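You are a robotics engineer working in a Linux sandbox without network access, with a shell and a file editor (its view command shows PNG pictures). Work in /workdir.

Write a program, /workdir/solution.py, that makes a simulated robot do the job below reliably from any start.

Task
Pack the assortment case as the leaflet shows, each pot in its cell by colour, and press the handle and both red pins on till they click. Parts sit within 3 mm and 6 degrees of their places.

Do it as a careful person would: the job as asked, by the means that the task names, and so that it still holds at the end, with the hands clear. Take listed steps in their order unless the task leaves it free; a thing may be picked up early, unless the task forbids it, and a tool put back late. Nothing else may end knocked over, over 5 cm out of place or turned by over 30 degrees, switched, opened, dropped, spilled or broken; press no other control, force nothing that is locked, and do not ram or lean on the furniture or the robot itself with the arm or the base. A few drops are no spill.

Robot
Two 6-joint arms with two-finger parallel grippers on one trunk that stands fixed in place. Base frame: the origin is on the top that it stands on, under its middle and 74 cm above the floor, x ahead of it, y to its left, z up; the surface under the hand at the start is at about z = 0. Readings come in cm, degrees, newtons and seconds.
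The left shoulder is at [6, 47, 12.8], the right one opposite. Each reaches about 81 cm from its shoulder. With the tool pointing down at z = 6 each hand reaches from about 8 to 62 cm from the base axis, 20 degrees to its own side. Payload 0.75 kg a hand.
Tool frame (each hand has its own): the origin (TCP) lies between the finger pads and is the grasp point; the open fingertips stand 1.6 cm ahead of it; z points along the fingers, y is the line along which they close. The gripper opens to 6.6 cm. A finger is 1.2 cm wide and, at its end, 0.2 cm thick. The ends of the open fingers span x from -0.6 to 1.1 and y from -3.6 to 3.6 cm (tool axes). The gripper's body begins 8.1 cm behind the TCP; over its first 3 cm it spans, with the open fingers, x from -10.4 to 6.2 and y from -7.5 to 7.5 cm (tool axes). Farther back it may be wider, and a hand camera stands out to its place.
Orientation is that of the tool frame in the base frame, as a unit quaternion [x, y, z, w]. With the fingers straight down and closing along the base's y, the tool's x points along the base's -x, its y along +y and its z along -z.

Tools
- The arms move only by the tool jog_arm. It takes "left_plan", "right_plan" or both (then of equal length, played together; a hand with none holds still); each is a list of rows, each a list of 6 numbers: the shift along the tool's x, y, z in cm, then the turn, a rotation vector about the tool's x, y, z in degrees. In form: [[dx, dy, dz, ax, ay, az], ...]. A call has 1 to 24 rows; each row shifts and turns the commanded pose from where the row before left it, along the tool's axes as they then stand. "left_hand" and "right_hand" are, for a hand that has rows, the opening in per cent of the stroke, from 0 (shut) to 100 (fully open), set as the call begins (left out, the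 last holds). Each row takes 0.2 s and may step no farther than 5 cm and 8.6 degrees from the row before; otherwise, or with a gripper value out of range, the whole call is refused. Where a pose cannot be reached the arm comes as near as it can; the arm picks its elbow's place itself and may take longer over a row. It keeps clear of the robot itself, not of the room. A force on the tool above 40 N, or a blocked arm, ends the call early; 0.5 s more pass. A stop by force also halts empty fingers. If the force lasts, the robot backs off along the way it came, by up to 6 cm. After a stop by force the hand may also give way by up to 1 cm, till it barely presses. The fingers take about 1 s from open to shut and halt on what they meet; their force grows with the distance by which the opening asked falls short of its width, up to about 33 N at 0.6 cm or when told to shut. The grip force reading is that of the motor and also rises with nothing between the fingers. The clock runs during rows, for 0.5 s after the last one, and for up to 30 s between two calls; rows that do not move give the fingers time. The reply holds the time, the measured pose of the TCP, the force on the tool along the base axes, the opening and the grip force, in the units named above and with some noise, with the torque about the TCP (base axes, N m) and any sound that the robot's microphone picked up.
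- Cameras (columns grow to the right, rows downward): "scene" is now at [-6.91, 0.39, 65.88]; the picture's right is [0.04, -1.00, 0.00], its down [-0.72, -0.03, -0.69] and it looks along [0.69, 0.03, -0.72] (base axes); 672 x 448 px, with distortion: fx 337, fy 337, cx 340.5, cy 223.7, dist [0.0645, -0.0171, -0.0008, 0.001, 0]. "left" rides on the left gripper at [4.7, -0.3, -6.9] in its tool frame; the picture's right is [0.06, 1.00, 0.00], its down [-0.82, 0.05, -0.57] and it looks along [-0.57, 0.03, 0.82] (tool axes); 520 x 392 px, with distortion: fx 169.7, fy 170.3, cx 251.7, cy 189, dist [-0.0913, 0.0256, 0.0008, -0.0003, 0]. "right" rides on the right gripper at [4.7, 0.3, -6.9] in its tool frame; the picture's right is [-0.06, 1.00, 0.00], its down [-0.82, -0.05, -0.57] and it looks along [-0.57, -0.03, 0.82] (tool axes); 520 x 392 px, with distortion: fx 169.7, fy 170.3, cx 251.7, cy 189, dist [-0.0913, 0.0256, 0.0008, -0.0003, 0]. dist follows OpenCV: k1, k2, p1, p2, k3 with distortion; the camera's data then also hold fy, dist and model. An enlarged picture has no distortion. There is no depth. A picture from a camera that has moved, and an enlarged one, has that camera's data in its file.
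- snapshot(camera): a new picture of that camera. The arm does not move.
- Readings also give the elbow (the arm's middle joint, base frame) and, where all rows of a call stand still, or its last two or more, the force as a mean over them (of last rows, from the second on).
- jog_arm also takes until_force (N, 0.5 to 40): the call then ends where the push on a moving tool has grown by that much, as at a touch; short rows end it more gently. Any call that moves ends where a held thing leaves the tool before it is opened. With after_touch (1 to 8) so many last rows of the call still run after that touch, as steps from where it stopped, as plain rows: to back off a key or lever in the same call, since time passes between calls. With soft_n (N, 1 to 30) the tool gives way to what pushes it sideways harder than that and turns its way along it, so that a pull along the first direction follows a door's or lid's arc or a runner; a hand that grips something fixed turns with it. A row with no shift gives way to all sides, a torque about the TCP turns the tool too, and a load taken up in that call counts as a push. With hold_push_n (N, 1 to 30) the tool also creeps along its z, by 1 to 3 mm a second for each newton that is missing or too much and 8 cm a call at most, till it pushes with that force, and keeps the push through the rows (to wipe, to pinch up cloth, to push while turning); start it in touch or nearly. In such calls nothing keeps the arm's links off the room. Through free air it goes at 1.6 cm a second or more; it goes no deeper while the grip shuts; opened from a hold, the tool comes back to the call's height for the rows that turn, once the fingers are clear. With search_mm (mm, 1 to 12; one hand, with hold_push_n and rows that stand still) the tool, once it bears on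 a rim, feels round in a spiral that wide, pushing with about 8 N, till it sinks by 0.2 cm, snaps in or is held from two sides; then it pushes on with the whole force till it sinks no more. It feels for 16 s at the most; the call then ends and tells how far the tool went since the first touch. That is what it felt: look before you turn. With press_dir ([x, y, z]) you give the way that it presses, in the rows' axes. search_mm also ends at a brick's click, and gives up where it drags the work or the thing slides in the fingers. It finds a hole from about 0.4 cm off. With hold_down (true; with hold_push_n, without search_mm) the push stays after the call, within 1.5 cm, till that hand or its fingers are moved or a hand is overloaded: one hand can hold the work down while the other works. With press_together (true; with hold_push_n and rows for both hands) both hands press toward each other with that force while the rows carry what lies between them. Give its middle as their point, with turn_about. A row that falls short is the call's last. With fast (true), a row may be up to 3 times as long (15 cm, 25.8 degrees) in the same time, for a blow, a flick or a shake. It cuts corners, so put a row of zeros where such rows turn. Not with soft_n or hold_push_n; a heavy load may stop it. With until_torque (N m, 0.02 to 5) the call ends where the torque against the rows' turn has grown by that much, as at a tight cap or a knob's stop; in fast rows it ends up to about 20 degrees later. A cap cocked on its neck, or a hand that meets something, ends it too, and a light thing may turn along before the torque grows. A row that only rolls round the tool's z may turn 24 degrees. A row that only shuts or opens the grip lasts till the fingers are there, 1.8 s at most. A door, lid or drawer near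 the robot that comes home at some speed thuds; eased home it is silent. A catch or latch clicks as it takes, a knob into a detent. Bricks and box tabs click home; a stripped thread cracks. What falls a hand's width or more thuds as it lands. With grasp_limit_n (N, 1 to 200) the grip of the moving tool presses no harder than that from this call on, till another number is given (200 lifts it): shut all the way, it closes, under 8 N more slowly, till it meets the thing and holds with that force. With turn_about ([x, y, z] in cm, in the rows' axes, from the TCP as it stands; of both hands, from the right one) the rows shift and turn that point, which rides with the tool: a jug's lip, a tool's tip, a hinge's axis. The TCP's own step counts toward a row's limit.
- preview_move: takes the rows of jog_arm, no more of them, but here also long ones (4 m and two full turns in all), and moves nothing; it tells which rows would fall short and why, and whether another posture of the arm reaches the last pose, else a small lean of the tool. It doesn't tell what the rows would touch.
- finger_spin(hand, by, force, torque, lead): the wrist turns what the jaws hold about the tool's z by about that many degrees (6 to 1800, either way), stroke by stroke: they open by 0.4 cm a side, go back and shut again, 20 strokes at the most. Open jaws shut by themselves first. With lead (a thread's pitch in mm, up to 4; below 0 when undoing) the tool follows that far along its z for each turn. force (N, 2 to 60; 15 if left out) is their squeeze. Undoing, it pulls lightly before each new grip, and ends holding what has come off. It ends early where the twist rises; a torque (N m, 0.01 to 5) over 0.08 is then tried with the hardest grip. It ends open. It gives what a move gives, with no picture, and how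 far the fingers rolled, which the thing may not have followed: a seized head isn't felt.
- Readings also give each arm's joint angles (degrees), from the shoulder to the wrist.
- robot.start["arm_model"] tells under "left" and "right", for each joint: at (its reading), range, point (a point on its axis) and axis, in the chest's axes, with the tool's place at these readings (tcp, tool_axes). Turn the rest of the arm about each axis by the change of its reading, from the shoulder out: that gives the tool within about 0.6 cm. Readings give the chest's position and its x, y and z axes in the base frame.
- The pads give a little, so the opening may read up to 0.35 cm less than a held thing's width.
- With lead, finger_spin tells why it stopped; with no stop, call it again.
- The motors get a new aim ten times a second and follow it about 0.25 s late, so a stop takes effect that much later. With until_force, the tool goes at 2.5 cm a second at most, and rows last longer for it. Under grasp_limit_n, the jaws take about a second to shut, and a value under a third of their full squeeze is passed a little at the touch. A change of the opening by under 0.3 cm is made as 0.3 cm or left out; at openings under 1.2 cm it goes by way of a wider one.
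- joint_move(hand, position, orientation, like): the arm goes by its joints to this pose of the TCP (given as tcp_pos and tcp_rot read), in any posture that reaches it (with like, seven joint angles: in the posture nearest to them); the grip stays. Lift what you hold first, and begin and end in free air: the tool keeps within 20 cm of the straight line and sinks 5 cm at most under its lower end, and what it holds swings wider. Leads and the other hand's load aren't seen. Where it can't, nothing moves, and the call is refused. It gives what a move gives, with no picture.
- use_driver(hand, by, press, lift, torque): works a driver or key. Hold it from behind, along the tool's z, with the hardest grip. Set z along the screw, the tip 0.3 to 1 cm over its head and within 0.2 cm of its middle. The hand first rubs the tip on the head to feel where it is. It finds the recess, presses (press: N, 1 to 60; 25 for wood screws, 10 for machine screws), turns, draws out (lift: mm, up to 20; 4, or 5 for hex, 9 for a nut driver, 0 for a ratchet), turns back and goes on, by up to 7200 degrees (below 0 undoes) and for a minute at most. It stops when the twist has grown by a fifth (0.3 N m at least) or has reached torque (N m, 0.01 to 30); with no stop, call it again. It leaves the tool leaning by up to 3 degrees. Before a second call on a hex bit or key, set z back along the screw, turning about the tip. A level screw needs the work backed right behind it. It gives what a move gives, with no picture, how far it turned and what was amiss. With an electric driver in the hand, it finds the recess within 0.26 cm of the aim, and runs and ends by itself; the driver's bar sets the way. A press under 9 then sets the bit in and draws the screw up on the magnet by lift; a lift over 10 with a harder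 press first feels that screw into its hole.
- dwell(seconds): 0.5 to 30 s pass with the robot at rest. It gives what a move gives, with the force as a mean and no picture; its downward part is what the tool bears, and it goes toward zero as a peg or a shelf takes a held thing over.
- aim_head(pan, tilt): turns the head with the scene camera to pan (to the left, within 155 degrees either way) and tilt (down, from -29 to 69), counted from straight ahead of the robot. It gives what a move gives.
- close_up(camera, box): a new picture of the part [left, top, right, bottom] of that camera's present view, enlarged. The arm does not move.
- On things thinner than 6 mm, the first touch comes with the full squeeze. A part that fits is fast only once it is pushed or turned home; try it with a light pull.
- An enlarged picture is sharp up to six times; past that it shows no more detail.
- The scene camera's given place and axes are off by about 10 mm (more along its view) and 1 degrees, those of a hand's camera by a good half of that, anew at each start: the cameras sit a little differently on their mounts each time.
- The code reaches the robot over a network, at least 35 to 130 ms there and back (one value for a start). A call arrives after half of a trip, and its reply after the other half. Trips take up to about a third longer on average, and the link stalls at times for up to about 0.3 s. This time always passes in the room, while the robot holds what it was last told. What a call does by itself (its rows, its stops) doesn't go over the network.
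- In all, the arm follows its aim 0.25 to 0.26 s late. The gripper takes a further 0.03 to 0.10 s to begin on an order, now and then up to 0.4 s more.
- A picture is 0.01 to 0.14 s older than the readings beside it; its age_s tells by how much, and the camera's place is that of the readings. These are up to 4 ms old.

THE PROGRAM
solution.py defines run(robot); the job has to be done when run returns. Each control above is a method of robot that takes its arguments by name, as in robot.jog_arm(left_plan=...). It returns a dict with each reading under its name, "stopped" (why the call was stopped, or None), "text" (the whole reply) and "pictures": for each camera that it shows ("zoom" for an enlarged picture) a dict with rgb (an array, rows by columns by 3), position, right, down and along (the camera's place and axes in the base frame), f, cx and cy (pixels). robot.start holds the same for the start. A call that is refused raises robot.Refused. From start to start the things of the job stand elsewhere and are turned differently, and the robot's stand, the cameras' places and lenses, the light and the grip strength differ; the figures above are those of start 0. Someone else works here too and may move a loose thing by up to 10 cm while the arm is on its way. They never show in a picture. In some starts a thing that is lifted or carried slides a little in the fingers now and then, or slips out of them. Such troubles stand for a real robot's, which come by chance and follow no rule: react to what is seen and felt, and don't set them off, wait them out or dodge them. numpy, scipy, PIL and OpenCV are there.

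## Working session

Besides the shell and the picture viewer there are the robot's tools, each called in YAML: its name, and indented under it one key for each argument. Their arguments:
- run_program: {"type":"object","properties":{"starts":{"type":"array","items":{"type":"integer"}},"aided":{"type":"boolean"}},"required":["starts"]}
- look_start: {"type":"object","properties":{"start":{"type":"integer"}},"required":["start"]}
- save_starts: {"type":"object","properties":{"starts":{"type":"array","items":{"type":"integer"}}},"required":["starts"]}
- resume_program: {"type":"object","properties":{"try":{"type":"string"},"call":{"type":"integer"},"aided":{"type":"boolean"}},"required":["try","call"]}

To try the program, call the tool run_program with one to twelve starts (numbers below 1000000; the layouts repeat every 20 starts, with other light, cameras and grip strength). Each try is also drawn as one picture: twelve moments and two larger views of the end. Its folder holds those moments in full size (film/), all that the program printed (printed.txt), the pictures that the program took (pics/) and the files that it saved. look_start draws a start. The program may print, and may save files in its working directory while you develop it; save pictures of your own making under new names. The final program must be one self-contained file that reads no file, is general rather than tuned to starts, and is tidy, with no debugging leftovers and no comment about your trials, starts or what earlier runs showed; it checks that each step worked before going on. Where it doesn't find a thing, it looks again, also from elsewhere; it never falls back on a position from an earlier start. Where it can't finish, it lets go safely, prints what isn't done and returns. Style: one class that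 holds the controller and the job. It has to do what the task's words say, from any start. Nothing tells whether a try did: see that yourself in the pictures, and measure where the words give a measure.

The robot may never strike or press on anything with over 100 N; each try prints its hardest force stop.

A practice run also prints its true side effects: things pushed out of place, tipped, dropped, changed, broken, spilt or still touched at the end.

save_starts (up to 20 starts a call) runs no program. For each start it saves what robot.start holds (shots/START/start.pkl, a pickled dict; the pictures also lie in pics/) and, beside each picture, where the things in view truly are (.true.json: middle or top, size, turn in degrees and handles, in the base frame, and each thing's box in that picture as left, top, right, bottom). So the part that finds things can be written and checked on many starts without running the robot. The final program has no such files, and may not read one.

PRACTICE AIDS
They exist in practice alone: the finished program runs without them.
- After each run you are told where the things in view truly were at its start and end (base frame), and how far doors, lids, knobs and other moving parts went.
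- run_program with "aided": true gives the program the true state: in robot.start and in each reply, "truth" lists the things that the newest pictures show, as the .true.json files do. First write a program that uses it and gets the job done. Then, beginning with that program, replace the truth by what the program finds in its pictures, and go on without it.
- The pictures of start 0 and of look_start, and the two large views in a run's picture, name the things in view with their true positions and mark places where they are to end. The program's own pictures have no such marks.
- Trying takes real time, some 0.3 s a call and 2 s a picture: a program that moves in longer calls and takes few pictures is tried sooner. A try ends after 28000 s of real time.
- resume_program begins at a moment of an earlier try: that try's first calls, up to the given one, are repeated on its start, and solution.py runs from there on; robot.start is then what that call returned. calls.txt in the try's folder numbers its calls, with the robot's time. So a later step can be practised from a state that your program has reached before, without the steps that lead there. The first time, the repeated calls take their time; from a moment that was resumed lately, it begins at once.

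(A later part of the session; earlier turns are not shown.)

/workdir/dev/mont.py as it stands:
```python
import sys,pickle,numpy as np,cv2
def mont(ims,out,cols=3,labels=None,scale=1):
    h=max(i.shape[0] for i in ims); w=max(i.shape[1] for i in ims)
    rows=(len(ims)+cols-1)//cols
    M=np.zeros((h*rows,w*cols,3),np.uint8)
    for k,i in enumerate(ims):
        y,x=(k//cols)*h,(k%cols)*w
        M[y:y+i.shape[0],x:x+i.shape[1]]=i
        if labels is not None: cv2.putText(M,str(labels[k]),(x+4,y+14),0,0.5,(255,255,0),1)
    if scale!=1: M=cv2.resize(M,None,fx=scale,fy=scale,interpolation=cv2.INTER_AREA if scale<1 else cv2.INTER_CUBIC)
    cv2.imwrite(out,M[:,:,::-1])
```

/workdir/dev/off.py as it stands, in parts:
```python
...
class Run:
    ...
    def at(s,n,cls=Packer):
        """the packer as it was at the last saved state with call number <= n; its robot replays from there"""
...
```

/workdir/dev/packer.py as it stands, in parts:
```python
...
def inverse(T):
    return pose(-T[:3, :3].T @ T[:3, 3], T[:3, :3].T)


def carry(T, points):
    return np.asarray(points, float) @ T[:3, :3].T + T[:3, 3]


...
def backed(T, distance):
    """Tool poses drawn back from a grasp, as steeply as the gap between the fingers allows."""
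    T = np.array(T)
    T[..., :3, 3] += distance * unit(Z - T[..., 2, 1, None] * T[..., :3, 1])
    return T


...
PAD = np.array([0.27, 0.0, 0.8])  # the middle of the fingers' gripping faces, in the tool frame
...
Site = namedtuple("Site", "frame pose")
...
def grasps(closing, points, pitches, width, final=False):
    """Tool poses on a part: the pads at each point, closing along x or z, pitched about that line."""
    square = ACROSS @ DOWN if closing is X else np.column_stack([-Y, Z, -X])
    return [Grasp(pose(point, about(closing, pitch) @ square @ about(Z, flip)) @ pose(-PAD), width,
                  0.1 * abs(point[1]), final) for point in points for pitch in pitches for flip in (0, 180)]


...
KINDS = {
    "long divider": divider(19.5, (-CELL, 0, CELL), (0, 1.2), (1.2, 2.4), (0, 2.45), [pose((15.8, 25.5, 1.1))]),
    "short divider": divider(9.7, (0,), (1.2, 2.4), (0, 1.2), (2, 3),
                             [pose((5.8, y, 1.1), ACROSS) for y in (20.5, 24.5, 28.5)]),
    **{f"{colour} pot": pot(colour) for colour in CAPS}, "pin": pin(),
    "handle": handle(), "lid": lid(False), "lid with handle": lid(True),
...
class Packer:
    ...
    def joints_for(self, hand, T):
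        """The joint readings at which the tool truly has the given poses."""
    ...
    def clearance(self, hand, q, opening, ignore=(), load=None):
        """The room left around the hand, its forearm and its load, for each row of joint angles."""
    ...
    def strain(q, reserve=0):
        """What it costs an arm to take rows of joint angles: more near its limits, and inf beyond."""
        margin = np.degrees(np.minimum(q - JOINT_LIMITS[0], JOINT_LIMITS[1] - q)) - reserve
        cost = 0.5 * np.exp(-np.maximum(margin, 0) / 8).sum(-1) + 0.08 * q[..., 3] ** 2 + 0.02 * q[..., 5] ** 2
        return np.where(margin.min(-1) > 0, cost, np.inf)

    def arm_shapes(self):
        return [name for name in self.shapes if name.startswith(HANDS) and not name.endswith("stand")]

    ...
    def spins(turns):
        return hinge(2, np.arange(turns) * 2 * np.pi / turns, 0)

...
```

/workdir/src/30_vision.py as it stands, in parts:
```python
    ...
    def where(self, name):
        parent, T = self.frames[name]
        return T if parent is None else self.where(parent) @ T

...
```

```bash
cd /workdir && for s in 0 1 2 8; do echo START $s; grep 'TROUBLE\|lowered\|misfit\|=====\|bear\|two views\|MOVED\|UNSEEN\|HIDDEN\|heard\|ROUTE' runs/012_start$s/log.txt | cut -c1-150; done
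```

```text
START 0
===== the handle call 52 t 104.7
ROUTE handle 1 0.75 left [0.  0.  2.9] [ 0.    0.17 -0.98] final cpu 0.0
ROUTE handle 1 0.49 left [-0.01 -0.12  2.9 ] [-0.02  0.19 -0.98] final cpu 0.0
81 bear 2 moved [-0.01  0.01 -0.01] F [3.7, -3.1, 8.3] w 1.5 
82 bear 5 moved [-0.01 -0.    0.  ] F [1.5, -1.2, 7.9] w 1.5 
84 lowered to [0.04 0.24 0.27]
85 bear 8 moved [-0.04  0.05 -0.06] F [-1.6, 1.2, 11.9] w 1.5 
86 bear 11 moved [0. 0. 0.] F [-2.7, 2.3, 11.2] w 1.5 
87 bear 14 moved [ 0.    0.01 -0.01] F [-2.1, 3.4, 15.6] w 1.5 
88 bear 17 moved [-0.    0.   -0.01] F [-0.5, 0.2, 18.3] w 1.5 
   89 jog_arm stopped None ['heard: snap']
89 bear 20 moved [ 0.03 -0.   -0.06] F [2.8, -3.7, 21.6] w 1.5 CLICK
===== the lid call 94 t 159.1
ROUTE lid with handle 1 0.41 left [ 0.04 -0.07  6.43] [-0.01  0.17 -0.99] final cpu 0.0
108 lowered to [0.03 0.02 0.23]
   misfit lid with handle 1 [ 0.01 -0.08  0.18]
===== the left pin call 114 t 184.0
ROUTE pin 1 3.24 right [0.  0.  5.8] [ 0.    0.5  -0.87] final cpu 0.1
ROUTE pin 1 2.09 right [0.   0.   5.69] [ 0.48  0.12 -0.87] final cpu 0.0
142 bear 2 moved [-0.    0.   -0.04] F [0.6, 0.8, 8.8] w 1.05 
143 bear 5 moved [ 0.01 -0.01 -0.04] F [4.0, 7.8, 13.0] w 1.05 
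145 lowered to [0.23 0.68 0.79]
146 bear 8 moved [ 0.04 -0.01 -0.08] F [1.6, 2.0, 11.8] w 1.05 
147 bear 11 moved [ 0.   -0.01 -0.02] F [-0.4, -2.1, 12.9] w 1.05 
148 bear 14 moved [-0.02 -0.01 -0.01] F [-0.3, 1.4, 16.5] w 1.05 
149 bear 17 moved [-0.02 -0.08 -0.1 ] F [3.7, 9.5, 21.1] w 1.05 
   150 jog_arm stopped None ['heard: snap']
150 bear 20 moved [-0.1  -0.19 -0.41] F [-0.9, -0.1, 19.4] w 1.05 CLICK
   misfit pin 1 [0.05 0.1  2.59]
===== the right pin call 157 t 249.0
ROUTE pin 2 0.27 right [0.  0.  5.8] [ 0.  0. -1.] final cpu 0.2
ROUTE pin 2 0.24 right [-0.01 -0.12  5.75] [-0.02  0.   -1.  ] final cpu 0.0
183 bear 2 moved [-0.    0.   -0.03] F [-1.4, -2.7, 9.6] w 1.05 
184 bear 5 moved [ 0.01  0.   -0.02] F [-0.3, -0.5, 12.9] w 1.05 
186 lowered to [0.19 0.59 0.95]
187 bear 8 moved [-0.   -0.05 -0.02] F [2.1, 3.0, 14.5] w 1.05 
188 bear 11 moved [-0.01 -0.01  0.  ] F [1.0, 3.8, 14.1] w 1.05 
189 bear 14 moved [-0.   -0.01 -0.04] F [0.4, 1.9, 15.2] w 1.05 
   190 jog_arm stopped None ['heard: snap']
190 bear 17 moved [-0.01 -0.04 -0.39] F [0.9, 1.4, 15.7] w 1.05 CLICK
   misfit pin 2 [0.04 0.11 0.6 ]
START 1
===== the handle call 53 t 109.0
57 two views: handle est-true [-0.04  0.   -0.06] true [-4.6 32.5  1.7] yaw 142.0/141.8 tilt 90/92.4 cpu 27.8
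ROUTE handle 1 5.87 left [ 0.3 -3.6  1.8] [-1.  0.  0.] meet cpu 0.2
ROUTE handle 1 5.55 left [-0.23  3.69  1.79] [ 1.    0.01 -0.01] meet cpu 0.2
ROUTE handle 1 1.25 right [-0.03 -0.02  2.74] [-0.03  0.48 -0.87] final cpu 0.0
107 bear 2 moved [ 0.01 -0.07 -0.02] F [-2.5, -2.4, 3.6] w 1.47 
108 bear 5 moved [-0.02 -0.01 -0.02] F [-3.2, -1.7, 9.1] w 1.47 
110 lowered to [0.07 0.1  0.42]
111 bear 8 moved [-0.01  0.02 -0.04] F [4.8, 6.2, 13.9] w 1.47 
112 bear 11 moved [-0.02 -0.02 -0.01] F [-0.1, 2.6, 13.8] w 1.47 
113 bear 14 moved [-0.02  0.02 -0.03] F [0.7, 5.1, 16.1] w 1.47 
   114 jog_arm stopped None ['heard: snap']
114 bear 17 moved [ 0.03 -0.02 -0.07] F [2.9, 7.5, 20.2] w 1.5 CLICK
===== the lid call 119 t 222.4
ROUTE lid with handle 1 0.91 right [-0.04  0.06  6.37] [ 0.02  0.47 -0.88] final cpu 0.0
131 lowered to [ 0.04 -0.    0.26]
   misfit lid with handle 1 [ 0.11 -0.02  0.25]
===== the left pin call 138 t 250.1
ROUTE pin 1 3.54 right [0.  0.  5.8] [ 0.    0.5  -0.87] final cpu 0.2
NO ROUTE pin 1
155 !!!! TROUBLE no grasp serves for the pin 1
===== the left pin call 159 t 282.9
164 two views: pin est-true [-0.01  0.03  0.11] true [-11.8  -3.8   3.2] yaw -75.0/104.2 tilt 2/2.9 cpu 3.2
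ROUTE pin 1 0.45 left [0.  0.  5.8] [ 0.  0. -1.] final cpu 0.2
ROUTE pin 1 0.17 left [-0.03  0.17  5.89] [ 0.01 -0.01 -1.  ] final cpu 0.0
192 bear 2 moved [-0.01 -0.01 -0.04] F [0.6, -2.0, 13.3] w 1.06 
193 bear 5 moved [-0.05 -0.01 -0.04] F [-0.2, 0.4, 14.7] w 1.06 
195 lowered to [0.28 0.54 0.56]
196 bear 8 moved [-0.01 -0.03 -0.02] F [-0.8, 0.2, 11.8] w 1.03 
197 bear 11 moved [0. 0. 0.] F [0.5, -1.1, 15.4] w 1.03 
198 bear 14 moved [-0.02 -0.02 -0.05] F [-0.1, 1.6, 17.5] w 1.06 
   199 jog_arm stopped None ['heard: snap']
199 bear 17 moved [ 0.01  0.13 -0.39] F [1.0, 1.1, 15.5] w 1.06 CLICK
   misfit pin 1 [0.02 0.06 0.83]
===== the right pin call 206 t 353.4
ROUTE pin 2 0.16 right [0.  0.  5.8] [ 0.  0. -1.] final cpu 0.2
ROUTE pin 2 0.32 right [0.07 0.03 5.69] [-0.02 -0.01 -1.  ] final cpu 0.0
237 bear 2 moved [ 0.01  0.03 -0.05] F [0.6, -0.4, 13.1] w 1.06 
238 bear 5 moved [ 0.02  0.01 -0.04] F [-0.3, -1.9, 14.4] w 1.06 
240 lowered to [0.15 0.51 0.49]
241 bear 8 moved [-0.01  0.   -0.03] F [0.4, 1.3, 13.1] w 1.06 
242 bear 11 moved [ 0.02 -0.01 -0.02] F [0.3, 0.7, 14.9] w 1.06 
   243 jog_arm stopped None ['heard: snap']
243 bear 14 moved [-0.04  0.   -0.38] F [1.3, 1.9, 16.0] w 1.06 CLICK
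   misfit pin 2 [0.   0.06 1.23]
START 2
===== the handle call 54 t 111.0
58 two views: handle est-true [-0.05 -0.04  0.02] true [-9.3 29.   1.8] yaw -93.0/87.1 tilt 180/179.7 cpu 26.9
ROUTE handle 1 6.76 left [0.  3.4 2.2] [0. 0. 1.] meet cpu 0.3
ROUTE handle 1 5.89 left [ 0.01 -3.44  2.28] [0.01 0.01 1.  ] meet cpu 0.2
ROUTE handle 1 0.59 right [-0.01  0.01  2.57] [ 0.    0.35 -0.94] final cpu 0.0
115 bear 2 moved [-0.01 -0.01 -0.04] F [4.5, 6.0, 9.7] w 1.48 
116 bear 5 moved [-0.04 -0.1   0.01] F [-4.3, -3.5, 6.9] w 1.48 
118 lowered to [0.07 0.1  0.31]
119 bear 8 moved [-0.02 -0.02 -0.01] F [2.7, 4.1, 11.5] w 1.48 
   120 jog_arm stopped None ['heard: snap']
120 bear 11 moved [ 0.03 -0.01 -0.09] F [-2.3, -0.3, 11.3] w 1.48 CLICK
===== the lid call 125 t 242.3
ROUTE lid with handle 1 0.47 right [-0.02  0.19  6.12] [-0.01  0.34 -0.94] final cpu 0.0
137 lowered to [0.09 0.   0.36]
   misfit lid with handle 1 [ 0.05 -0.03  0.09]
===== the left pin call 144 t 269.2
ROUTE pin 1 2.96 right [0.  0.  5.8] [ 0.    0.5  -0.87] final cpu 0.2
ROUTE pin 1 1.92 right [ 0.01 -0.02  5.73] [-0.14  0.49 -0.86] final cpu 0.0
173 bear 2 moved [ 0.02  0.03 -0.  ] F [-2.4, -7.9, 4.1] w 1.07 
174 bear 5 moved [-0.01 -0.   -0.04] F [2.5, 2.9, 11.0] w 1.07 
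176 lowered to [0.27 0.6  1.08]
177 bear 8 moved [-0.03 -0.03  0.01] F [2.0, 2.6, 12.4] w 1.07 
178 bear 11 moved [-0.   -0.05 -0.05] F [0.8, -0.5, 12.8] w 1.07 
179 bear 14 moved [-0.02 -0.04 -0.04] F [1.7, 3.3, 18.8] w 1.07 
   180 jog_arm stopped None ['heard: snap']
180 bear 17 moved [-0.03 -0.07 -0.41] F [2.5, 4.6, 19.4] w 1.07 CLICK
   misfit pin 1 [0.08 0.05 1.19]
===== the right pin call 187 t 328.8
ROUTE pin 2 0.22 right [0.  0.  5.8] [ 0.  0. -1.] final cpu 0.2
ROUTE pin 2 0.24 right [-0.05 -0.13  5.73] [-0.01 -0.   -1.  ] final cpu 0.0
211 bear 2 moved [-0.02  0.01 -0.01] F [-1.3, -3.5, 11.9] w 1.07 
212 bear 5 moved [ 0.    0.06 -0.13] F [-1.2, -3.7, 14.9] w 1.07 
214 lowered to [0.18 0.48 0.58]
215 bear 8 moved [-0.02 -0.01 -0.01] F [0.4, -0.2, 14.2] w 1.07 
216 bear 11 moved [ 0.    0.01 -0.  ] F [-0.3, -2.5, 15.1] w 1.07 
217 bear 14 moved [ 0.   -0.01  0.  ] F [0.0, -0.1, 17.9] w 1.07 
   218 jog_arm stopped None ['heard: snap']
218 bear 17 moved [-0.04 -0.01 -0.37] F [2.3, 3.2, 17.2] w 1.07 CLICK
   misfit pin 2 [0.03 0.1  1.1 ]
START 8
===== the handle call 54 t 116.5
64 two views: lid est-true [ 3.19 -2.14  1.75] true [14.2 -1.   3.2] yaw 88.0/-90.5 tilt 0/150.0 cpu 101.7
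68 two views: lid est-true [ 0.06 -0.01 -0.11] true [14.2 -1.   3.2] yaw 88.0/87.8 tilt 0/0.3 cpu 149.9
72 two views: handle est-true [-0.04 -0.05  0.08] true [-4.  27.1  1.7] yaw 71.0/71.0 tilt 90/87.3 cpu 28.4
ROUTE handle 1 9.34 left [0.3 3.6 1.8] [-0.97 -0.26  0.  ] meet cpu 0.3
ROUTE handle 1 8.78 left [-0.26 -3.68  1.73] [0.97 0.26 0.04] meet cpu 0.2
ROUTE handle 1 4.50 right [ 0.01 -0.03  2.79] [ 0.05  0.01 -1.  ] spare cpu 0.1
ROUTE handle 1 0.47 left [0.  0.  2.9] [ 0.    0.17 -0.98] final cpu 0.1
ROUTE handle 1 0.31 left [-0.02  0.06  2.72] [-0.02 -0.16 -0.99] final cpu 0.0
153 bear 2 moved [-0.02  0.    0.02] F [4.5, -5.2, 7.7] w 1.48 
154 bear 5 moved [-0.   -0.01 -0.08] F [2.8, -3.4, 11.9] w 1.48 
156 lowered to [0.18 0.09 0.84]
157 bear 8 moved [-0.02 -0.01 -0.09] F [-2.7, 1.5, 14.7] w 1.48 
158 bear 11 moved [-0.01  0.02  0.01] F [2.4, -4.4, 16.7] w 1.48 
   159 jog_arm stopped None ['heard: snap']
159 bear 14 moved [-0.04 -0.02 -0.07] F [-6.6, 2.2, 17.1] w 1.48 CLICK
===== the lid call 164 t 360.1
ROUTE lid with handle 1 0.14 left [-0.01  0.06  6.27] [-0.02 -0.17 -0.98] final cpu 0.0
175 lowered to [0.1  0.01 0.13]
   misfit lid with handle 1 [ 0.07 -0.07  0.19]
===== the left pin call 181 t 385.0
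ROUTE pin 1 2.43 left [0.  0.  5.8] [ 0.    0.5  -0.87] final cpu 0.2
ROUTE pin 1 1.21 left [-0.04  0.09  5.78] [ 0.12 -0.47 -0.88] final cpu 0.0
206 bear 2 moved [-0.01 -0.02 -0.03] F [-5.4, 4.0, 14.1] w 1.07 
207 bear 5 moved [-0.02 -0.01 -0.02] F [-1.7, 0.7, 16.0] w 1.07 
209 lowered to [0.42 0.62 1.14]
210 bear 8 moved [-0.04 -0.01 -0.01] F [-1.0, 0.4, 14.8] w 1.07 
211 bear 11 moved [-0.01  0.01 -0.  ] F [0.2, -2.2, 15.5] w 1.07 
212 bear 14 moved [-0.03  0.04 -0.1 ] F [0.2, -2.8, 19.3] w 1.07 
   213 jog_arm stopped None ['heard: snap']
213 bear 17 moved [-0.01  0.16 -0.35] F [1.4, -3.7, 18.0] w 1.07 CLICK
   misfit pin 1 [0.03 0.07 1.28]
===== the right pin call 220 t 433.6
ROUTE pin 2 0.37 right [0.  0.  5.8] [ 0.  0. -1.] final cpu 0.2
ROUTE pin 2 0.67 right [0.04 0.03 5.55] [-0.02 -0.   -1.  ] final cpu 0.0
247 bear 2 moved [-0.01  0.01 -0.05] F [-0.3, -1.6, 13.1] w 1.07 
248 bear 5 moved [-0.   -0.01 -0.03] F [-1.5, -3.3, 13.7] w 1.07 
250 lowered to [0.05 0.56 0.72]
251 bear 8 moved [-0.   -0.01 -0.01] F [1.6, 3.2, 15.7] w 1.07 
252 bear 11 moved [-0.   -0.01 -0.04] F [-0.8, -0.6, 13.4] w 1.07 
   253 jog_arm stopped None ['heard: snap']
253 bear 14 moved [-0.03  0.01 -0.34] F [0.1, -1.2, 14.3] w 1.07 CLICK
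   misfit pin 2 [0.01 0.11 0.17]
```

View /workdir/runs/012_start0/film.png

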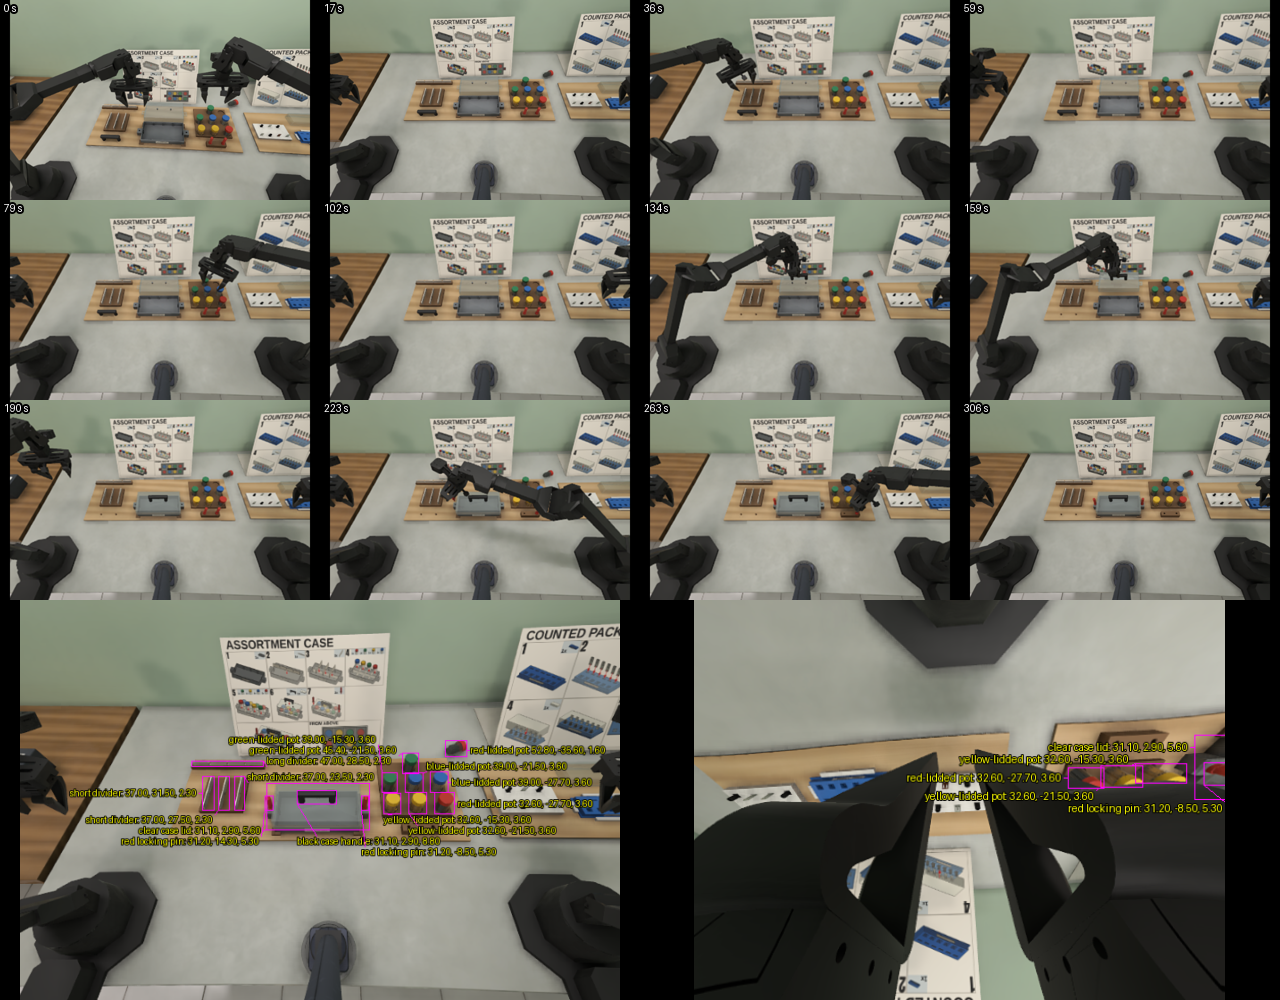

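```bash
cd /workdir && sed -n '/===== the left pin/,/===== the right pin/p' runs/012_start8/log.txt | cut -c1-170 | grep -v bear; grep -n 'gather\|new ' runs/012_start8/log.txt | cut -c1-170; cat > /tmp/d.py <<'E'
import sys; sys.path.insert(0,'/workdir/dev')
from off import *
r=Run('012_start1'); sts=[x for x in r.D['states'] if isinstance(x[1],tuple) and x[1][0]=='route' and x[1][1]=='pin 1']
for st in sts[:2]:
    r.D['states']=[st]; p=r.at(st[0]); site=Site(*st[1][2]); T=p.where(site.frame)@site.pose
    g=inverse(p.frames['pin 1'][1]) if p.held['right'] else KINDS['pin'].grasps[6].pose
    P=T@p.spins(24)@g; q=p.joints_for('right',P); qb=p.joints_for('right',backed(P,5))
    ok=np.isfinite(p.strain(q,-3)); print(carry(g,PAD),g[:3,2])
    for k in np.flatnonzero(ok): print(k,np.degrees(q[k]).round(),np.degrees(qb[k]).round(),p.clearance('right',q[k:k+1],1.9,['pin 1']+p.arm_shapes()))
print(r.D['start']['arm_model']['right']['range'])
E
python3 /tmp/d.py
```

```text
===== the left pin call 181 t 385.0
ROUTE pin 1 2.43 left [0.  0.  5.8] [ 0.    0.5  -0.87] final cpu 0.2
182 grip left 2.8 -> 2.81 0.0
183 travel left [ -4.8  -21.52  12.83] err [0.09 0.13 0.1 ] q [-71.  53.  39.  -1.  60.   5.]
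185 look left at [ -4.78 -21.44  12.86] corr 0.10 0.27 marks [ 948. 1075.  518.] cpu 0.2
      pin 1 [71. 74. 36.]  est-true [-0.01  0.04  0.  ] true [ -4.7 -21.7   4.4] yaw -90.0/90.0 tilt 0/1.1
186 glide left err [ 0.01  0.07 -0.05] 0.09 F [4.2, -11.1, 0.3] w 2.81
188 look left at [ -4.82 -21.38   9.55] corr 0.05 0.20 marks [818. 916. 426.] cpu 0.2
      pin 1 [79. 79. 31.]  est-true [-0.01  0.04 -0.01] true [ -4.7 -21.7   4.4] yaw -90.0/90.0 tilt 0/1.2
189 glide left err [-0.08 -0.   -0.03] 0.23 F [0.1, -0.6, 1.9] w 2.81
189 settle 0 from [-0.08 -0.01 -0.03] to [-0.08 -0.01 -0.03] 0.23
190 grip left 0 -> 1.07 33.0
191 glide left err [-0.03 -0.12 -0.18] 0.30 F [-0.4, -1.7, -3.5] w 1.07
194 look left at [ -4.89 -21.49  11.03] corr 0.03 0.24 marks [1250. 1469.  642.] cpu 0.3
      pin 1 [61. 62. 29.]  est-true [ 0.04 -0.04 -0.07] true [ -4.8 -21.8   7.7] yaw -89.0/89.3 tilt 0/2.3
      recon 30 30(0.10,1) 
ROUTE pin 1 1.21 left [-0.04  0.09  5.78] [ 0.12 -0.47 -0.88] final cpu 0.0
196 travel left [ 0.01 11.63 13.54] err [ 0.12 -0.06  0.06] q [-36.   8. 106. -28.  55.  69.]
199 look left at [ 0.06 11.58 13.65] corr 0.08 0.20 marks [439. 863. 127.] cpu 0.3
      pin 1 [138. 138.  76.]  est-true [-0.03 -0.03  0.03] true [ 0.1 11.4 10.3] yaw -104.0/74.5 tilt 2/1.5
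      recon 75 75(0.01,0) 
200 glide left err [ 0.13 -0.14  0.27] 0.47 F [0.5, -1.0, 2.5] w 1.07
203 look left at [ 0.03 11.55 11.01] corr 0.05 0.12 marks [476. 906. 115.] cpu 0.3
      pin 1 [131. 136.  74.]  est-true [-0.05  0.04 -0.01] true [ 0.1 11.2  7.7] yaw -104.0/75.1 tilt 1/0.4
      recon 73 74(0.00,0) 
204 settle 1 from [ 0.04 -0.17  0.27] to [ 0.03 -0.03  0.23] 0.33
205 glide left err [ 0.12 -0.23  0.77] 1.11 F [-2.8, 3.1, 13.0] w 1.07
209 lowered to [0.42 0.62 1.14]
   213 jog_arm stopped None ['heard: snap']
216 grip left 1.97 -> 1.96 0.1
217 glide left err [ 0.17 -0.16  0.17] 0.44 F [-0.1, 0.2, -3.3] w 1.96
220 look left at [ 0.05 11.61 12.72] corr 0.06 0.17 marks [530. 943. 146.] cpu 0.3
      pin 1 [129. 145.  68.]  est-true [ 0.04  0.01 -0.11] true [ 0.  11.3  5.3] yaw -105.0/72.2 tilt 1/1.4
   misfit pin 1 [0.03 0.07 1.28]
===== the right pin call 220 t 433.6
3:18 gather: missing ['lid'] cpu 14.6
4:     new red pot 2 est-true [ 0.13 -0.11 -0.07] true [  9.8 -39.5   1.6] yaw -178.0/4.2 tilt 88/90.2
5:     new handle 1 est-true [-0.01 -0.   -0.02] true [-4.  27.1  1.7] yaw 71.0/71.1 tilt 90/86.8
32:57 gather: missing ['lid'] cpu 10.8
33:59 gather: missing ['lid'] cpu 7.1
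[0.  0.  5.8] [ 0.    0.5  -0.87]
0 [ 63.  64.  26.  17.  65. -31.] [ 63.  68.  10.  16.  78. -28.] [0.02]
21 [ 70.  64.  26. -11.  65.  28.] [ 70.  67.  11. -10.  77.  25.] [0.]
22 [68. 61. 32. -2. 59.  9.] [68. 62. 21. -2. 70.  8.] [0.22]
23 [ 65.  61.  32.   8.  59. -12.] [ 65.  62.  20.   7.  70. -11.] [0.02]
[0.03 0.   5.79] [ 0.46  0.12 -0.88]
2 [ 70.  66.  21. -10.  68.  27.] [70. 72.  0. -9. 83. 24.] [0.]
3 [68. 63. 28. -2. 63.  8.] [68. 66. 13. -2. 75.  8.] [0.22]
4 [ 65.  63.  28.   7.  63. -11.] [ 65.  66.  13.   7.  75. -10.] [0.21]
5 [ 63.  66.  21.  15.  69. -30.] [ 63.  72.   0.  15.  83. -26.] [0.22]
[[-175.0, 175.0], [-104.0, 70.0], [0.0, 0.0], [2.0, 178.0], [-175.0, 175.0], [-105.0, 126.0], [-175.0, 175.0]]
```

```bash
cd /workdir && ls && wc -l src/*.py dev/*.py && cat build.sh && cat src/10_head.py src/15_kit.py
```

```text
build.sh
dev
pics
runs
shots
solution.py
src
start0
   153 src/10_head.py
   155 src/15_kit.py
   201 src/20_arm.py
   256 src/30_vision.py
   185 src/40_look.py
   216 src/45_search.py
   214 src/50_plan.py
   351 src/60_hands.py
    96 src/70_job.py
    31 dev/b1.py
    77 dev/base.py
     9 dev/c.py
    28 dev/e1.py
    12 dev/e2.py
     6 dev/e3.py
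     8 dev/ed.py
   115 dev/geom.py
   117 dev/hooks.py
    16 dev/lag.py
    19 dev/lag2.py
     9 dev/m.py
    39 dev/mock.py
    11 dev/mont.py
    18 dev/n1.py
    38 dev/n2.py
    43 dev/off.py
  1827 dev/packer.py
    33 dev/rough.py
    13 dev/t1.py
    31 dev/t2.py
    35 dev/t3.py
    24 dev/t4.py
    26 dev/t5.py
    25 dev/t6.py
    35 dev/t7.py
    10 dev/t8.py
    24 dev/vis.py
    19 dev/z.py
  4525 total
#!/bin/bash
# build.sh final | build.sh <dev file with run()>
cd /workdir
cat src/[1-8]*.py > dev/packer.py
if [ "$1" = final ]; then cat src/[1-9]*.py > solution.py; else cat dev/packer.py dev/hooks.py dev/$1.py > solution.py; fi
python3 -c "import ast;ast.parse(open('/workdir/solution.py').read())" && wc -l solution.py
"""Packs the assortment case: dividers, pots, handle, lid and locking pins.

Lengths are in cm.  Poses are 4x4 matrices in the kit frame, whose origin lies on the table
under the middle of the case, with x toward the leaflet, y to the left and z up.  The program
keeps a model of the kit and of both arms, and fits its edges to every picture that it takes.
"""
import itertools
import re
from collections import Counter, namedtuple

import cv2
import numpy as np
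from scipy.linalg import block_diag
from scipy.spatial.transform import Rotation

X, Y, Z = np.eye(3)
HANDS = ("left", "right")
SIDES = (-1, 1)


def other(hand):
    return HANDS[hand == "left"]


def turn(vector):
    return cv2.Rodrigues(np.asarray(vector, float))[0]


def about(axis, degrees):
    return turn(np.asarray(axis, float) * np.radians(degrees))


def pose(position=(0, 0, 0), rotation=None):
    T = np.eye(4)
    T[:3, 3] = position
    if rotation is not None:
        T[:3, :3] = rotation
    return T


def inverse(T):
    return pose(-T[:3, :3].T @ T[:3, 3], T[:3, :3].T)


def carry(T, points):
    return np.asarray(points, float) @ T[:3, :3].T + T[:3, 3]


def raised(T, height):
    return pose(height * Z) @ T


def backed(T, distance):
    """Tool poses drawn back from a grasp, as steeply as the gap between the fingers allows."""
    T = np.array(T)
    T[..., :3, 3] += distance * unit(Z - T[..., 2, 1, None] * T[..., :3, 1])
    return T


def nudge(twist):
    return pose(twist[:3], turn(twist[3:]))


def gap(A, B):
    """The shift and turn, in A's axes, that lead from pose A to pose B."""
    D = inverse(A) @ B
    return np.r_[D[:3, 3], Rotation.from_matrix(D[:3, :3]).as_rotvec()]


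def apart(A, B):
    """How far two poses lie apart, in cm and in degrees."""
    twist = gap(A, B)
    return np.linalg.norm(twist[:3]), np.degrees(np.linalg.norm(twist[3:]))


def unit(v):
    v = np.asarray(v, float)
    return v / np.maximum(np.linalg.norm(v, axis=-1, keepdims=True), 1e-12)


def spread(shift, degrees):
    """A square root of a pose's covariance, from standard deviations along and about its axes."""
    return np.diag(np.r_[np.ones(3) * shift, np.radians(np.ones(3) * degrees)])


def widen(root, more):
    return np.linalg.cholesky(root @ root.T + more @ more.T)


def hinge(axis, angle, length):
    """Poses that turn about y or z by the given angles and then step along the new z."""
    T = np.zeros(np.shape(angle) + (4, 4)) + np.eye(4)
    i, j = (2, 0) if axis == 1 else (0, 1)
    T[..., i, i] = T[..., j, j] = np.cos(angle)
    T[..., j, i], T[..., i, j] = np.sin(angle), -np.sin(angle)
    T[..., :3, 3] = length * T[..., :3, 2]
    return T


def tone(rgb):
    """Log colour as brightness, which counts for less, and two parts of hue."""
    return np.log(rgb + 12) @ np.float32([[0.14, 0.14, 0.14], [0.707, 0, -0.707], [-0.408, 0.816, -0.408]]).T


def box(xs, ys, zs, material, rounding=0.0):
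    corners = list(itertools.product(sorted(xs), sorted(ys), sorted(zs)))
    return "block", np.array(corners, float), material, rounding


def rod(x, y, zs, radius, material, rounding=0.0):
    return "rod", np.array([x, y, *zs, radius], float), material, rounding


def wedge(first, second, side, material):
    """A block between two sections (z, least x, most x, inner y, outer y) of a finger."""
    corners = [(s[i], side * s[j], s[0]) for i in (1, 2) for j in (3, 4) for s in (first, second)]
    return "block", np.array(corners, float), material, 0.0


# Typical colours.  "blind" stands for surfaces whose outline or look is not known well.
COLOURS = {
    "table": (165, 170, 168), "board": (195, 152, 100), "rack": (112, 80, 54),
    "case": (108, 114, 122), "hole": (30, 32, 36), "white": (215, 212, 200),
    "black": (42, 43, 44), "glass": (150, 165, 168), "jar": (145, 150, 148),
    "red": (200, 45, 40), "yellow": (215, 170, 30), "green": (40, 125, 75), "blue": (35, 90, 175),
    "blind": (60, 60, 60),
}
MATERIALS = list(COLOURS)
PALETTE = np.array(list(COLOURS.values()), float)
BLACK, GLASS, JAR, BLIND = (MATERIALS.index(name) for name in ("black", "glass", "jar", "blind"))
CAPS = ("red", "yellow", "green", "blue")
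VIVID, DARK = ([MATERIALS.index(name) for name in names] for names in (CAPS, ("rack", "case", "hole", "black")))

# The arm.  Joints: waist, shoulder, elbow, forearm roll, wrist bend, tool roll.
JOINT_AXES = (2, 1, 1, 2, 1, 2)
JOINT_LIMITS = np.radians([(-150, -50, 20, -125, 18, -168), (150, 78, 155, 125, 121, 168)])
STIFFNESS = np.degrees([0.6, 4.6, 3.7, 0.3, 1.0, 0.15])   # N m per radian
FRICTION = np.radians([0.28, 0.2, 0.42, 0.12, 0.12, 0.27])  # how far a moving joint trails its command,
GEAR_LOSS = np.radians([0, 0.06, 0, 0, 0, 0])              # and how much farther for each N m of load
DEAD_BAND = np.radians([0.05, 0.11, 0.08, 0.04, 0.03, 0.05])
# Unknowns of an arm's true pose: base, joint offsets, flex per N m, tool, and a part that is local.
ARM_DOUBT = np.r_[1.8, 1.8, 0.4, np.radians([0.5, 0.5, 1.5]), np.radians([1, 1, 1, 2.5, 2.5, 2.5]),
                  np.radians([0.001, 0.08, 0.12, 0.6, 0.6, 0.001]), 0.2, 0.2, 0.2, np.radians([0.5] * 3),
                  np.radians([0.1, 0.12, 0.12, 0.2, 0.2, 0.2])]
DOWN = np.diag([-1.0, 1.0, -1.0])
SHUT, FULL_OPENING = 0.06, 6.6
GAPE = 1.6    # how much wider than a part the fingers come down on it
DETOUR = 4.0  # what a change of grasp costs, next to awkward postures
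PAD = np.array([0.27, 0.0, 0.8])  # the middle of the fingers' gripping faces, in the tool frame
FINGER = np.array([(1.5, -0.22, 0.78, 0.0, 0.17), (-2.0, -1.6, 1.4, 0.25, 1.8),
                   (-5.0, -3.0, 2.7, 0.35, 2.8), (-8.1, -2.9, 2.2, 0.0, 3.1)])
HAND_BODY = [box((-3, 6.2), (-7.5, 7.5), (-11.8, -8.1), "blind"), box((-10.4, -3), (-3, 3), (-14.5, -8.1), "blind"),
             box((-3.2, 3.2), (-3.2, 3.2), (-22, -11.8), "blind")]

# The kit.  Long parts have their length along their own y, and every part has its foot at z = 0.
FLOOR, RIM, LUG, CELL, PIN_HOLE, PIN_FOOT = 1.3, 3.9, 3.35, 4.9, 11.4, 1.95
BOARD = [box((-7.2, 18.8), (-36, 36), (0, 0.9), "board"), box((14.9, 16.7), (15.25, 35.75), (0.9, 2), "rack"),
         box((0.4, 11.2), (19, 30), (0.9, 2), "rack"), box((-0.8, 16.4), (-32.9, -16.1), (0.9, 1.8), "rack"),
         box((-5.8, -3.6), (-28.75, -20.25), (0.9, 3), "rack")]
CASE = [box((-5.1, 5.1), (-10, 10), (0.9, FLOOR), "case")]
for s in SIDES:
    BOARD += [box((t * 3.9, t * 6.1), (s * 10.2, s * 11), (0.9, 1.5), "rack", 0.08) for t in SIDES]
    BOARD += [box((-6.1, -5.3), (s * 8.8, s * 10.2), (0.9, 1.5), "rack", 0.08),
              rod(-4.2, 24.5 + s * 3.6, (0.9, 1.5), 0.35, "rack")]
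    CASE += [box((s * 5.2, s * 4.92), (-10.1, 10.1), (0.9, RIM), "case", 0.1),
             box((-5.2, 5.2), (s * 10.1, s * 9.82), (0.9, RIM), "case", 0.1),
             box((-1.3, 1.3), (s * 10.1, s * 12.5), (0.9, LUG), "case"),
             rod(0, s * PIN_HOLE, (LUG - 0.02, LUG + 0.005), 0.33, "hole")]
    CASE += [box((t * 0.3, t * 0.45), (s * 9.82, s * 9.42), (1, 3.6), "case") for t in SIDES]
    CASE += [box((s * 4.92, s * 4.52), (y + t * 0.3, y + t * 0.45), (1, 3.6), "case")
             for t in SIDES for y in (-CELL, 0, CELL)]
ACROSS = about(Z, 90)
POCKETS = [pose((x, y, 1.1)) for x in (1.4, 7.8, 14.2) for y in (-18.3, -24.5, -30.7)]
CELLS = [pose((x, y, FLOOR)) for x in (2.48, -2.48) for y in (7.38, 2.45, -2.45, -7.38)]
# The leaflet, about the middle of its view from above: x runs up the sheet and z out of it.
LEAFLET = [box((-5, 25), (-11.3, 31.3), (-1, 0.3), "blind")]
LEAFLET_LEAN, LEAFLET_HEIGHT = about(Y, -62.5), 4.35
LEAFLET_DISCS = np.array([(x, y) for x in (1.55, -1.55) for y in (4.57, 1.52, -1.52, -4.57)])
# The next bench place, which the hands keep out of.
NEIGHBOUR = [box((-6.4, 15.6), (-110, -42.9), (0, 0.9), "board"), box((-6.4, 15.6), (-110, -44.8), (0.9, 3), "blind"),
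             ("block", np.array([(x + z / 2, y, z) for x in (20, 22) for y in (-95, -47.5) for z in (0, 27)]), "blind", 0.0)]

# A grasp is "final" if the part can be fitted with it.  A part looks the same after any of its "turns"
# about z; "anchor" and "area" are the middle and size of the patch that has its colour; "homes" are its
# places in the racks, and "rests" the ways in which it lies about.
Grasp = namedtuple("Grasp", "pose width cost final")
Kind = namedtuple("Kind", "solids colour anchor area turns grasps homes rests")
# A site is a pose in a named frame.  A route takes a part to a site, by way of a meeting of the hands or not.
Site = namedtuple("Site", "frame pose")
Route = namedtuple("Route", "cost hand grasp pick meeting site final")
Step = namedtuple("Step", "title kind site fit")


def grasps(closing, points, pitches, width, final=False):
    """Tool poses on a part: the pads at each point, closing along x or z, pitched about that line."""
    square = ACROSS @ DOWN if closing is X else np.column_stack([-Y, Z, -X])
    return [Grasp(pose(point, about(closing, pitch) @ square @ about(Z, flip)) @ pose(-PAD), width,
                  0.1 * abs(point[1]), final) for point in points for pitch in pitches for flip in (0, 180)]


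def divider(length, notches, solid, notched, offsets, homes):
    ends = [-length / 2] + [y + s * 0.24 for y in notches for s in SIDES] + [length / 2]
    solids = [box((-0.15, 0.15), (ends[0], ends[-1]), solid, "white")]
    solids += [box((-0.15, 0.15), ys, notched, "white") for ys in zip(ends[::2], ends[1::2])]
    holds = grasps(X, [(0, y, 1.95) for y in offsets], range(-36, 37, 12), 0.3, final=True)
    holds += grasps(Z, [(0.62, s * y, 1.2) for s in SIDES for y in (length / 2 - 1.8, length / 7)], [0], 2.4)
    holds += grasps(X, [(0, length / 2 - 1.5, 0.7)], (120, 150, 180, 210, 240, 270), 0.3)
    return Kind(solids, "white", 1.2 * Z, 2 * length, 2, holds, homes, [pose(0.15 * Z, about(Y, 90)), pose()])


def pot(colour):
    solids = [rod(0, 0, (3.68, 5), 1.645, colour, 0.08), rod(0, 0, (0, 3.68), 1.54, "jar")]
    holds = grasps(X, [4.35 * Z], range(0, 41, 10), 3.3, final=True) + grasps(X, [4.35 * Z], (50, 60), 3.3)
    holds += grasps(X, [1.9 * Z], (75, 90, 105, 120), 3.15) + grasps(X, [0.9 * Z], (90, 125, 160), 3.15)
    holds += grasps(X, [4.35 * Z], (80, 105), 3.3) + grasps(Z, [(0.3, 0, 2.5)], [0], 5)
    rests = [pose(), pose(1.55 * Z, about(Y, 88)), pose(1.55 * Z, about(Y, 78)), pose(5 * Z, DOWN)]
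    return Kind(solids, colour, 4.35 * Z, 6, 24, holds, POCKETS, rests)


def handle_solids(z):
    legs = [rod(0, s * 3.6, (z, z + 2.2), 0.78, "black") for s in SIDES]
    return legs + [box((-0.8, 0.8), (-4.5, 4.5), (z + 2.2, z + 3.6), "black", 0.25)]


def handle():
    holds = grasps(X, [2.9 * Z], range(0, 31, 10), 1.6, final=True) + grasps(X, [(0, 3.4, 2.2)], (180, 200, 220), 1.6)
    for s in SIDES:
        holds += grasps(Z, [(0.3, s * 3.6, 1.8)], (0, s * 15, s * 30), 3.6)
    rests = [pose(), pose(0.8 * Z, about(Y, 90)), pose(1.5 * Z, about(Y, 115)), pose(3.6 * Z, DOWN)]
    return Kind(handle_solids(0), "black", 2.5 * Z, 22, 2, holds, [pose((-4.2, 24.5, 0.9))], rests)


def lid(with_handle):
    solids = [box((-5.55, 5.55), (-10.45, 10.45), (0, 3.6), "glass", 0.1)]
    solids += [box((-1.3, 1.3), (s * 10.45, s * 12.5), (0, 0.5), "glass") for s in SIDES]
    if with_handle:
        holds = grasps(X, [6.5 * Z], range(0, 31, 10), 1.6, final=True)
        return Kind(solids + handle_solids(3.6), "black", 6.1 * Z, 22, 2, holds, [], [pose()])
    solids += [rod(0, s * 3.6, (3.6, 4.5), 0.4, "case", 0.06) for s in SIDES]
    return Kind(solids, "case", np.array([0, 3.6, 4.1]), 0.9, 2, [], [pose((12.8, 0, 0.9))], [pose()])


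def pin():
    solids = [rod(0, 0, (2.35, 6.4), 0.6, "red", 0.15), rod(0, 0, (1.9, 2.35), 0.75, "red"),
              rod(0, 0, (0, 1.9), 0.3, "red")]
    holds = grasps(X, [5.8 * Z], range(0, 41, 10), 1.2, final=True) + grasps(X, [(0, -0.25, 3.1)], (90, 105, 120), 1.2)
    return Kind(solids, "red", 3.8 * Z, 6, 24, holds, [pose((-4.7, y, 1.2)) for y in (-21.7, -27.3)],
                [pose(0.7 * Z, about(Y, 90)), pose()])


KINDS = {
    "long divider": divider(19.5, (-CELL, 0, CELL), (0, 1.2), (1.2, 2.4), (0, 2.45), [pose((15.8, 25.5, 1.1))]),
    "short divider": divider(9.7, (0,), (1.2, 2.4), (0, 1.2), (2, 3),
                             [pose((5.8, y, 1.1), ACROSS) for y in (20.5, 24.5, 28.5)]),
    **{f"{colour} pot": pot(colour) for colour in CAPS}, "pin": pin(),
    "handle": handle(), "lid": lid(False), "lid with handle": lid(True),
}


class Trouble(Exception):
    """A step did not go as it should."""


class Packer:
    """The controller of both arms, and the packing job."""

    def __init__(self, robot):
        self.robot, self.random = robot, np.random.default_rng(0)
        self.frames, self.shapes, self.doubt, self.parts, self.lenses = {}, {}, {}, {}, {}
        self.shoulder, self.lengths, self.q, self.opening = {}, {}, {}, {}
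        self.errors = {hand: np.zeros(30) for hand in HANDS}
        self.error_doubt = {hand: np.diag(ARM_DOUBT ** 2) for hand in HANDS}
        self.last_seen = {hand: np.zeros(6) for hand in HANDS}
        self.lag = {hand: np.tile([0.0, 0.55, 1.0], (6, 1)) for hand in HANDS}
        self.lag_doubt = {hand: np.array([np.diag([2 * band, 0.2, 0.25]) ** 2 for band in DEAD_BAND]) for hand in HANDS}
        self.held, self.grasp, self.as_taken, self.clicked = dict.fromkeys(HANDS), {}, {}, False
        self.kit, self.seated, self.lost_at = Counter(), {}, np.zeros(3)
        self.place("base", pose())
        self.place("table", pose(), None, [box((-100, 100), (-200, 200), (-5, 0), "table")])
        self.place("head post", pose(), "base", [rod(-2.5, 0, (0, 3), 5.5, "blind"), rod(-5, 0, (3, 40), 3, "blind")])
        for hand in HANDS:
            self.build_arm(hand)
        self.note(robot.start)
        self.command = {hand: self.resting_command(hand) for hand in HANDS}
        self.in_step, self.steady = dict.fromkeys(HANDS, False), dict.fromkeys(HANDS, False)
        for camera, view in robot.start["pictures"].items():
            self.lenses[camera] = view["f"], np.array([view["cx"], view["cy"]]), np.array(view["rgb"].shape[1::-1])
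        self.mount = {hand: inverse(self.where(hand)) @ self.camera_pose(robot.start["pictures"][hand]) for hand in HANDS}
        for hand in HANDS:
            self.place(f"{hand} camera", self.mount[hand], hand, [box((-1, 1), (-1, 1), (-2, 0.2), "blind")])

    def build_arm(self, hand):
        model = self.robot.start["arm_model"][hand]
        points = np.array([model["point"][k] for k in (1, 3, 5)] + [model["tcp"]])
        upper, fore, tool = np.linalg.norm(np.diff(points, axis=0), axis=1)
        self.lengths[hand] = 0, upper, fore, 0, 0, tool
        self.shoulder[hand] = points[0] + self.robot.start["chest position"][2] * Z
        self.place(f"{hand} stand", pose(self.shoulder[hand] * (1, 1, 0)), "base",
                   [rod(0, 0, (0, 3), 13, "blind"), rod(0, 0, (3, 18), 8.5, "blind")])
        self.place(f"{hand} upper arm", pose(), None, [rod(-2, 0, (-upper, 3), 6, "blind")])
        self.place(f"{hand} forearm", pose(), None, [rod(0, 0, (-fore, 2), 3.8, "blind")])
        self.place(hand, pose(), None, HAND_BODY)
        for side in SIDES:
            self.place(f"{hand} finger {side}", pose(), hand, [
                wedge(FINGER[0], FINGER[1], side, "black"),
                wedge((-1.7, -1.5, 1.4, 0.15, 2.0), (-3.8, -2.6, 2.2, 0.3, 3.6), side, "blind"),
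                wedge((-3.8, -2.6, 2.2, 0.3, 3.6), (-8.1, -3.0, 2.4, 0.3, 3.8), side, "blind")])
```

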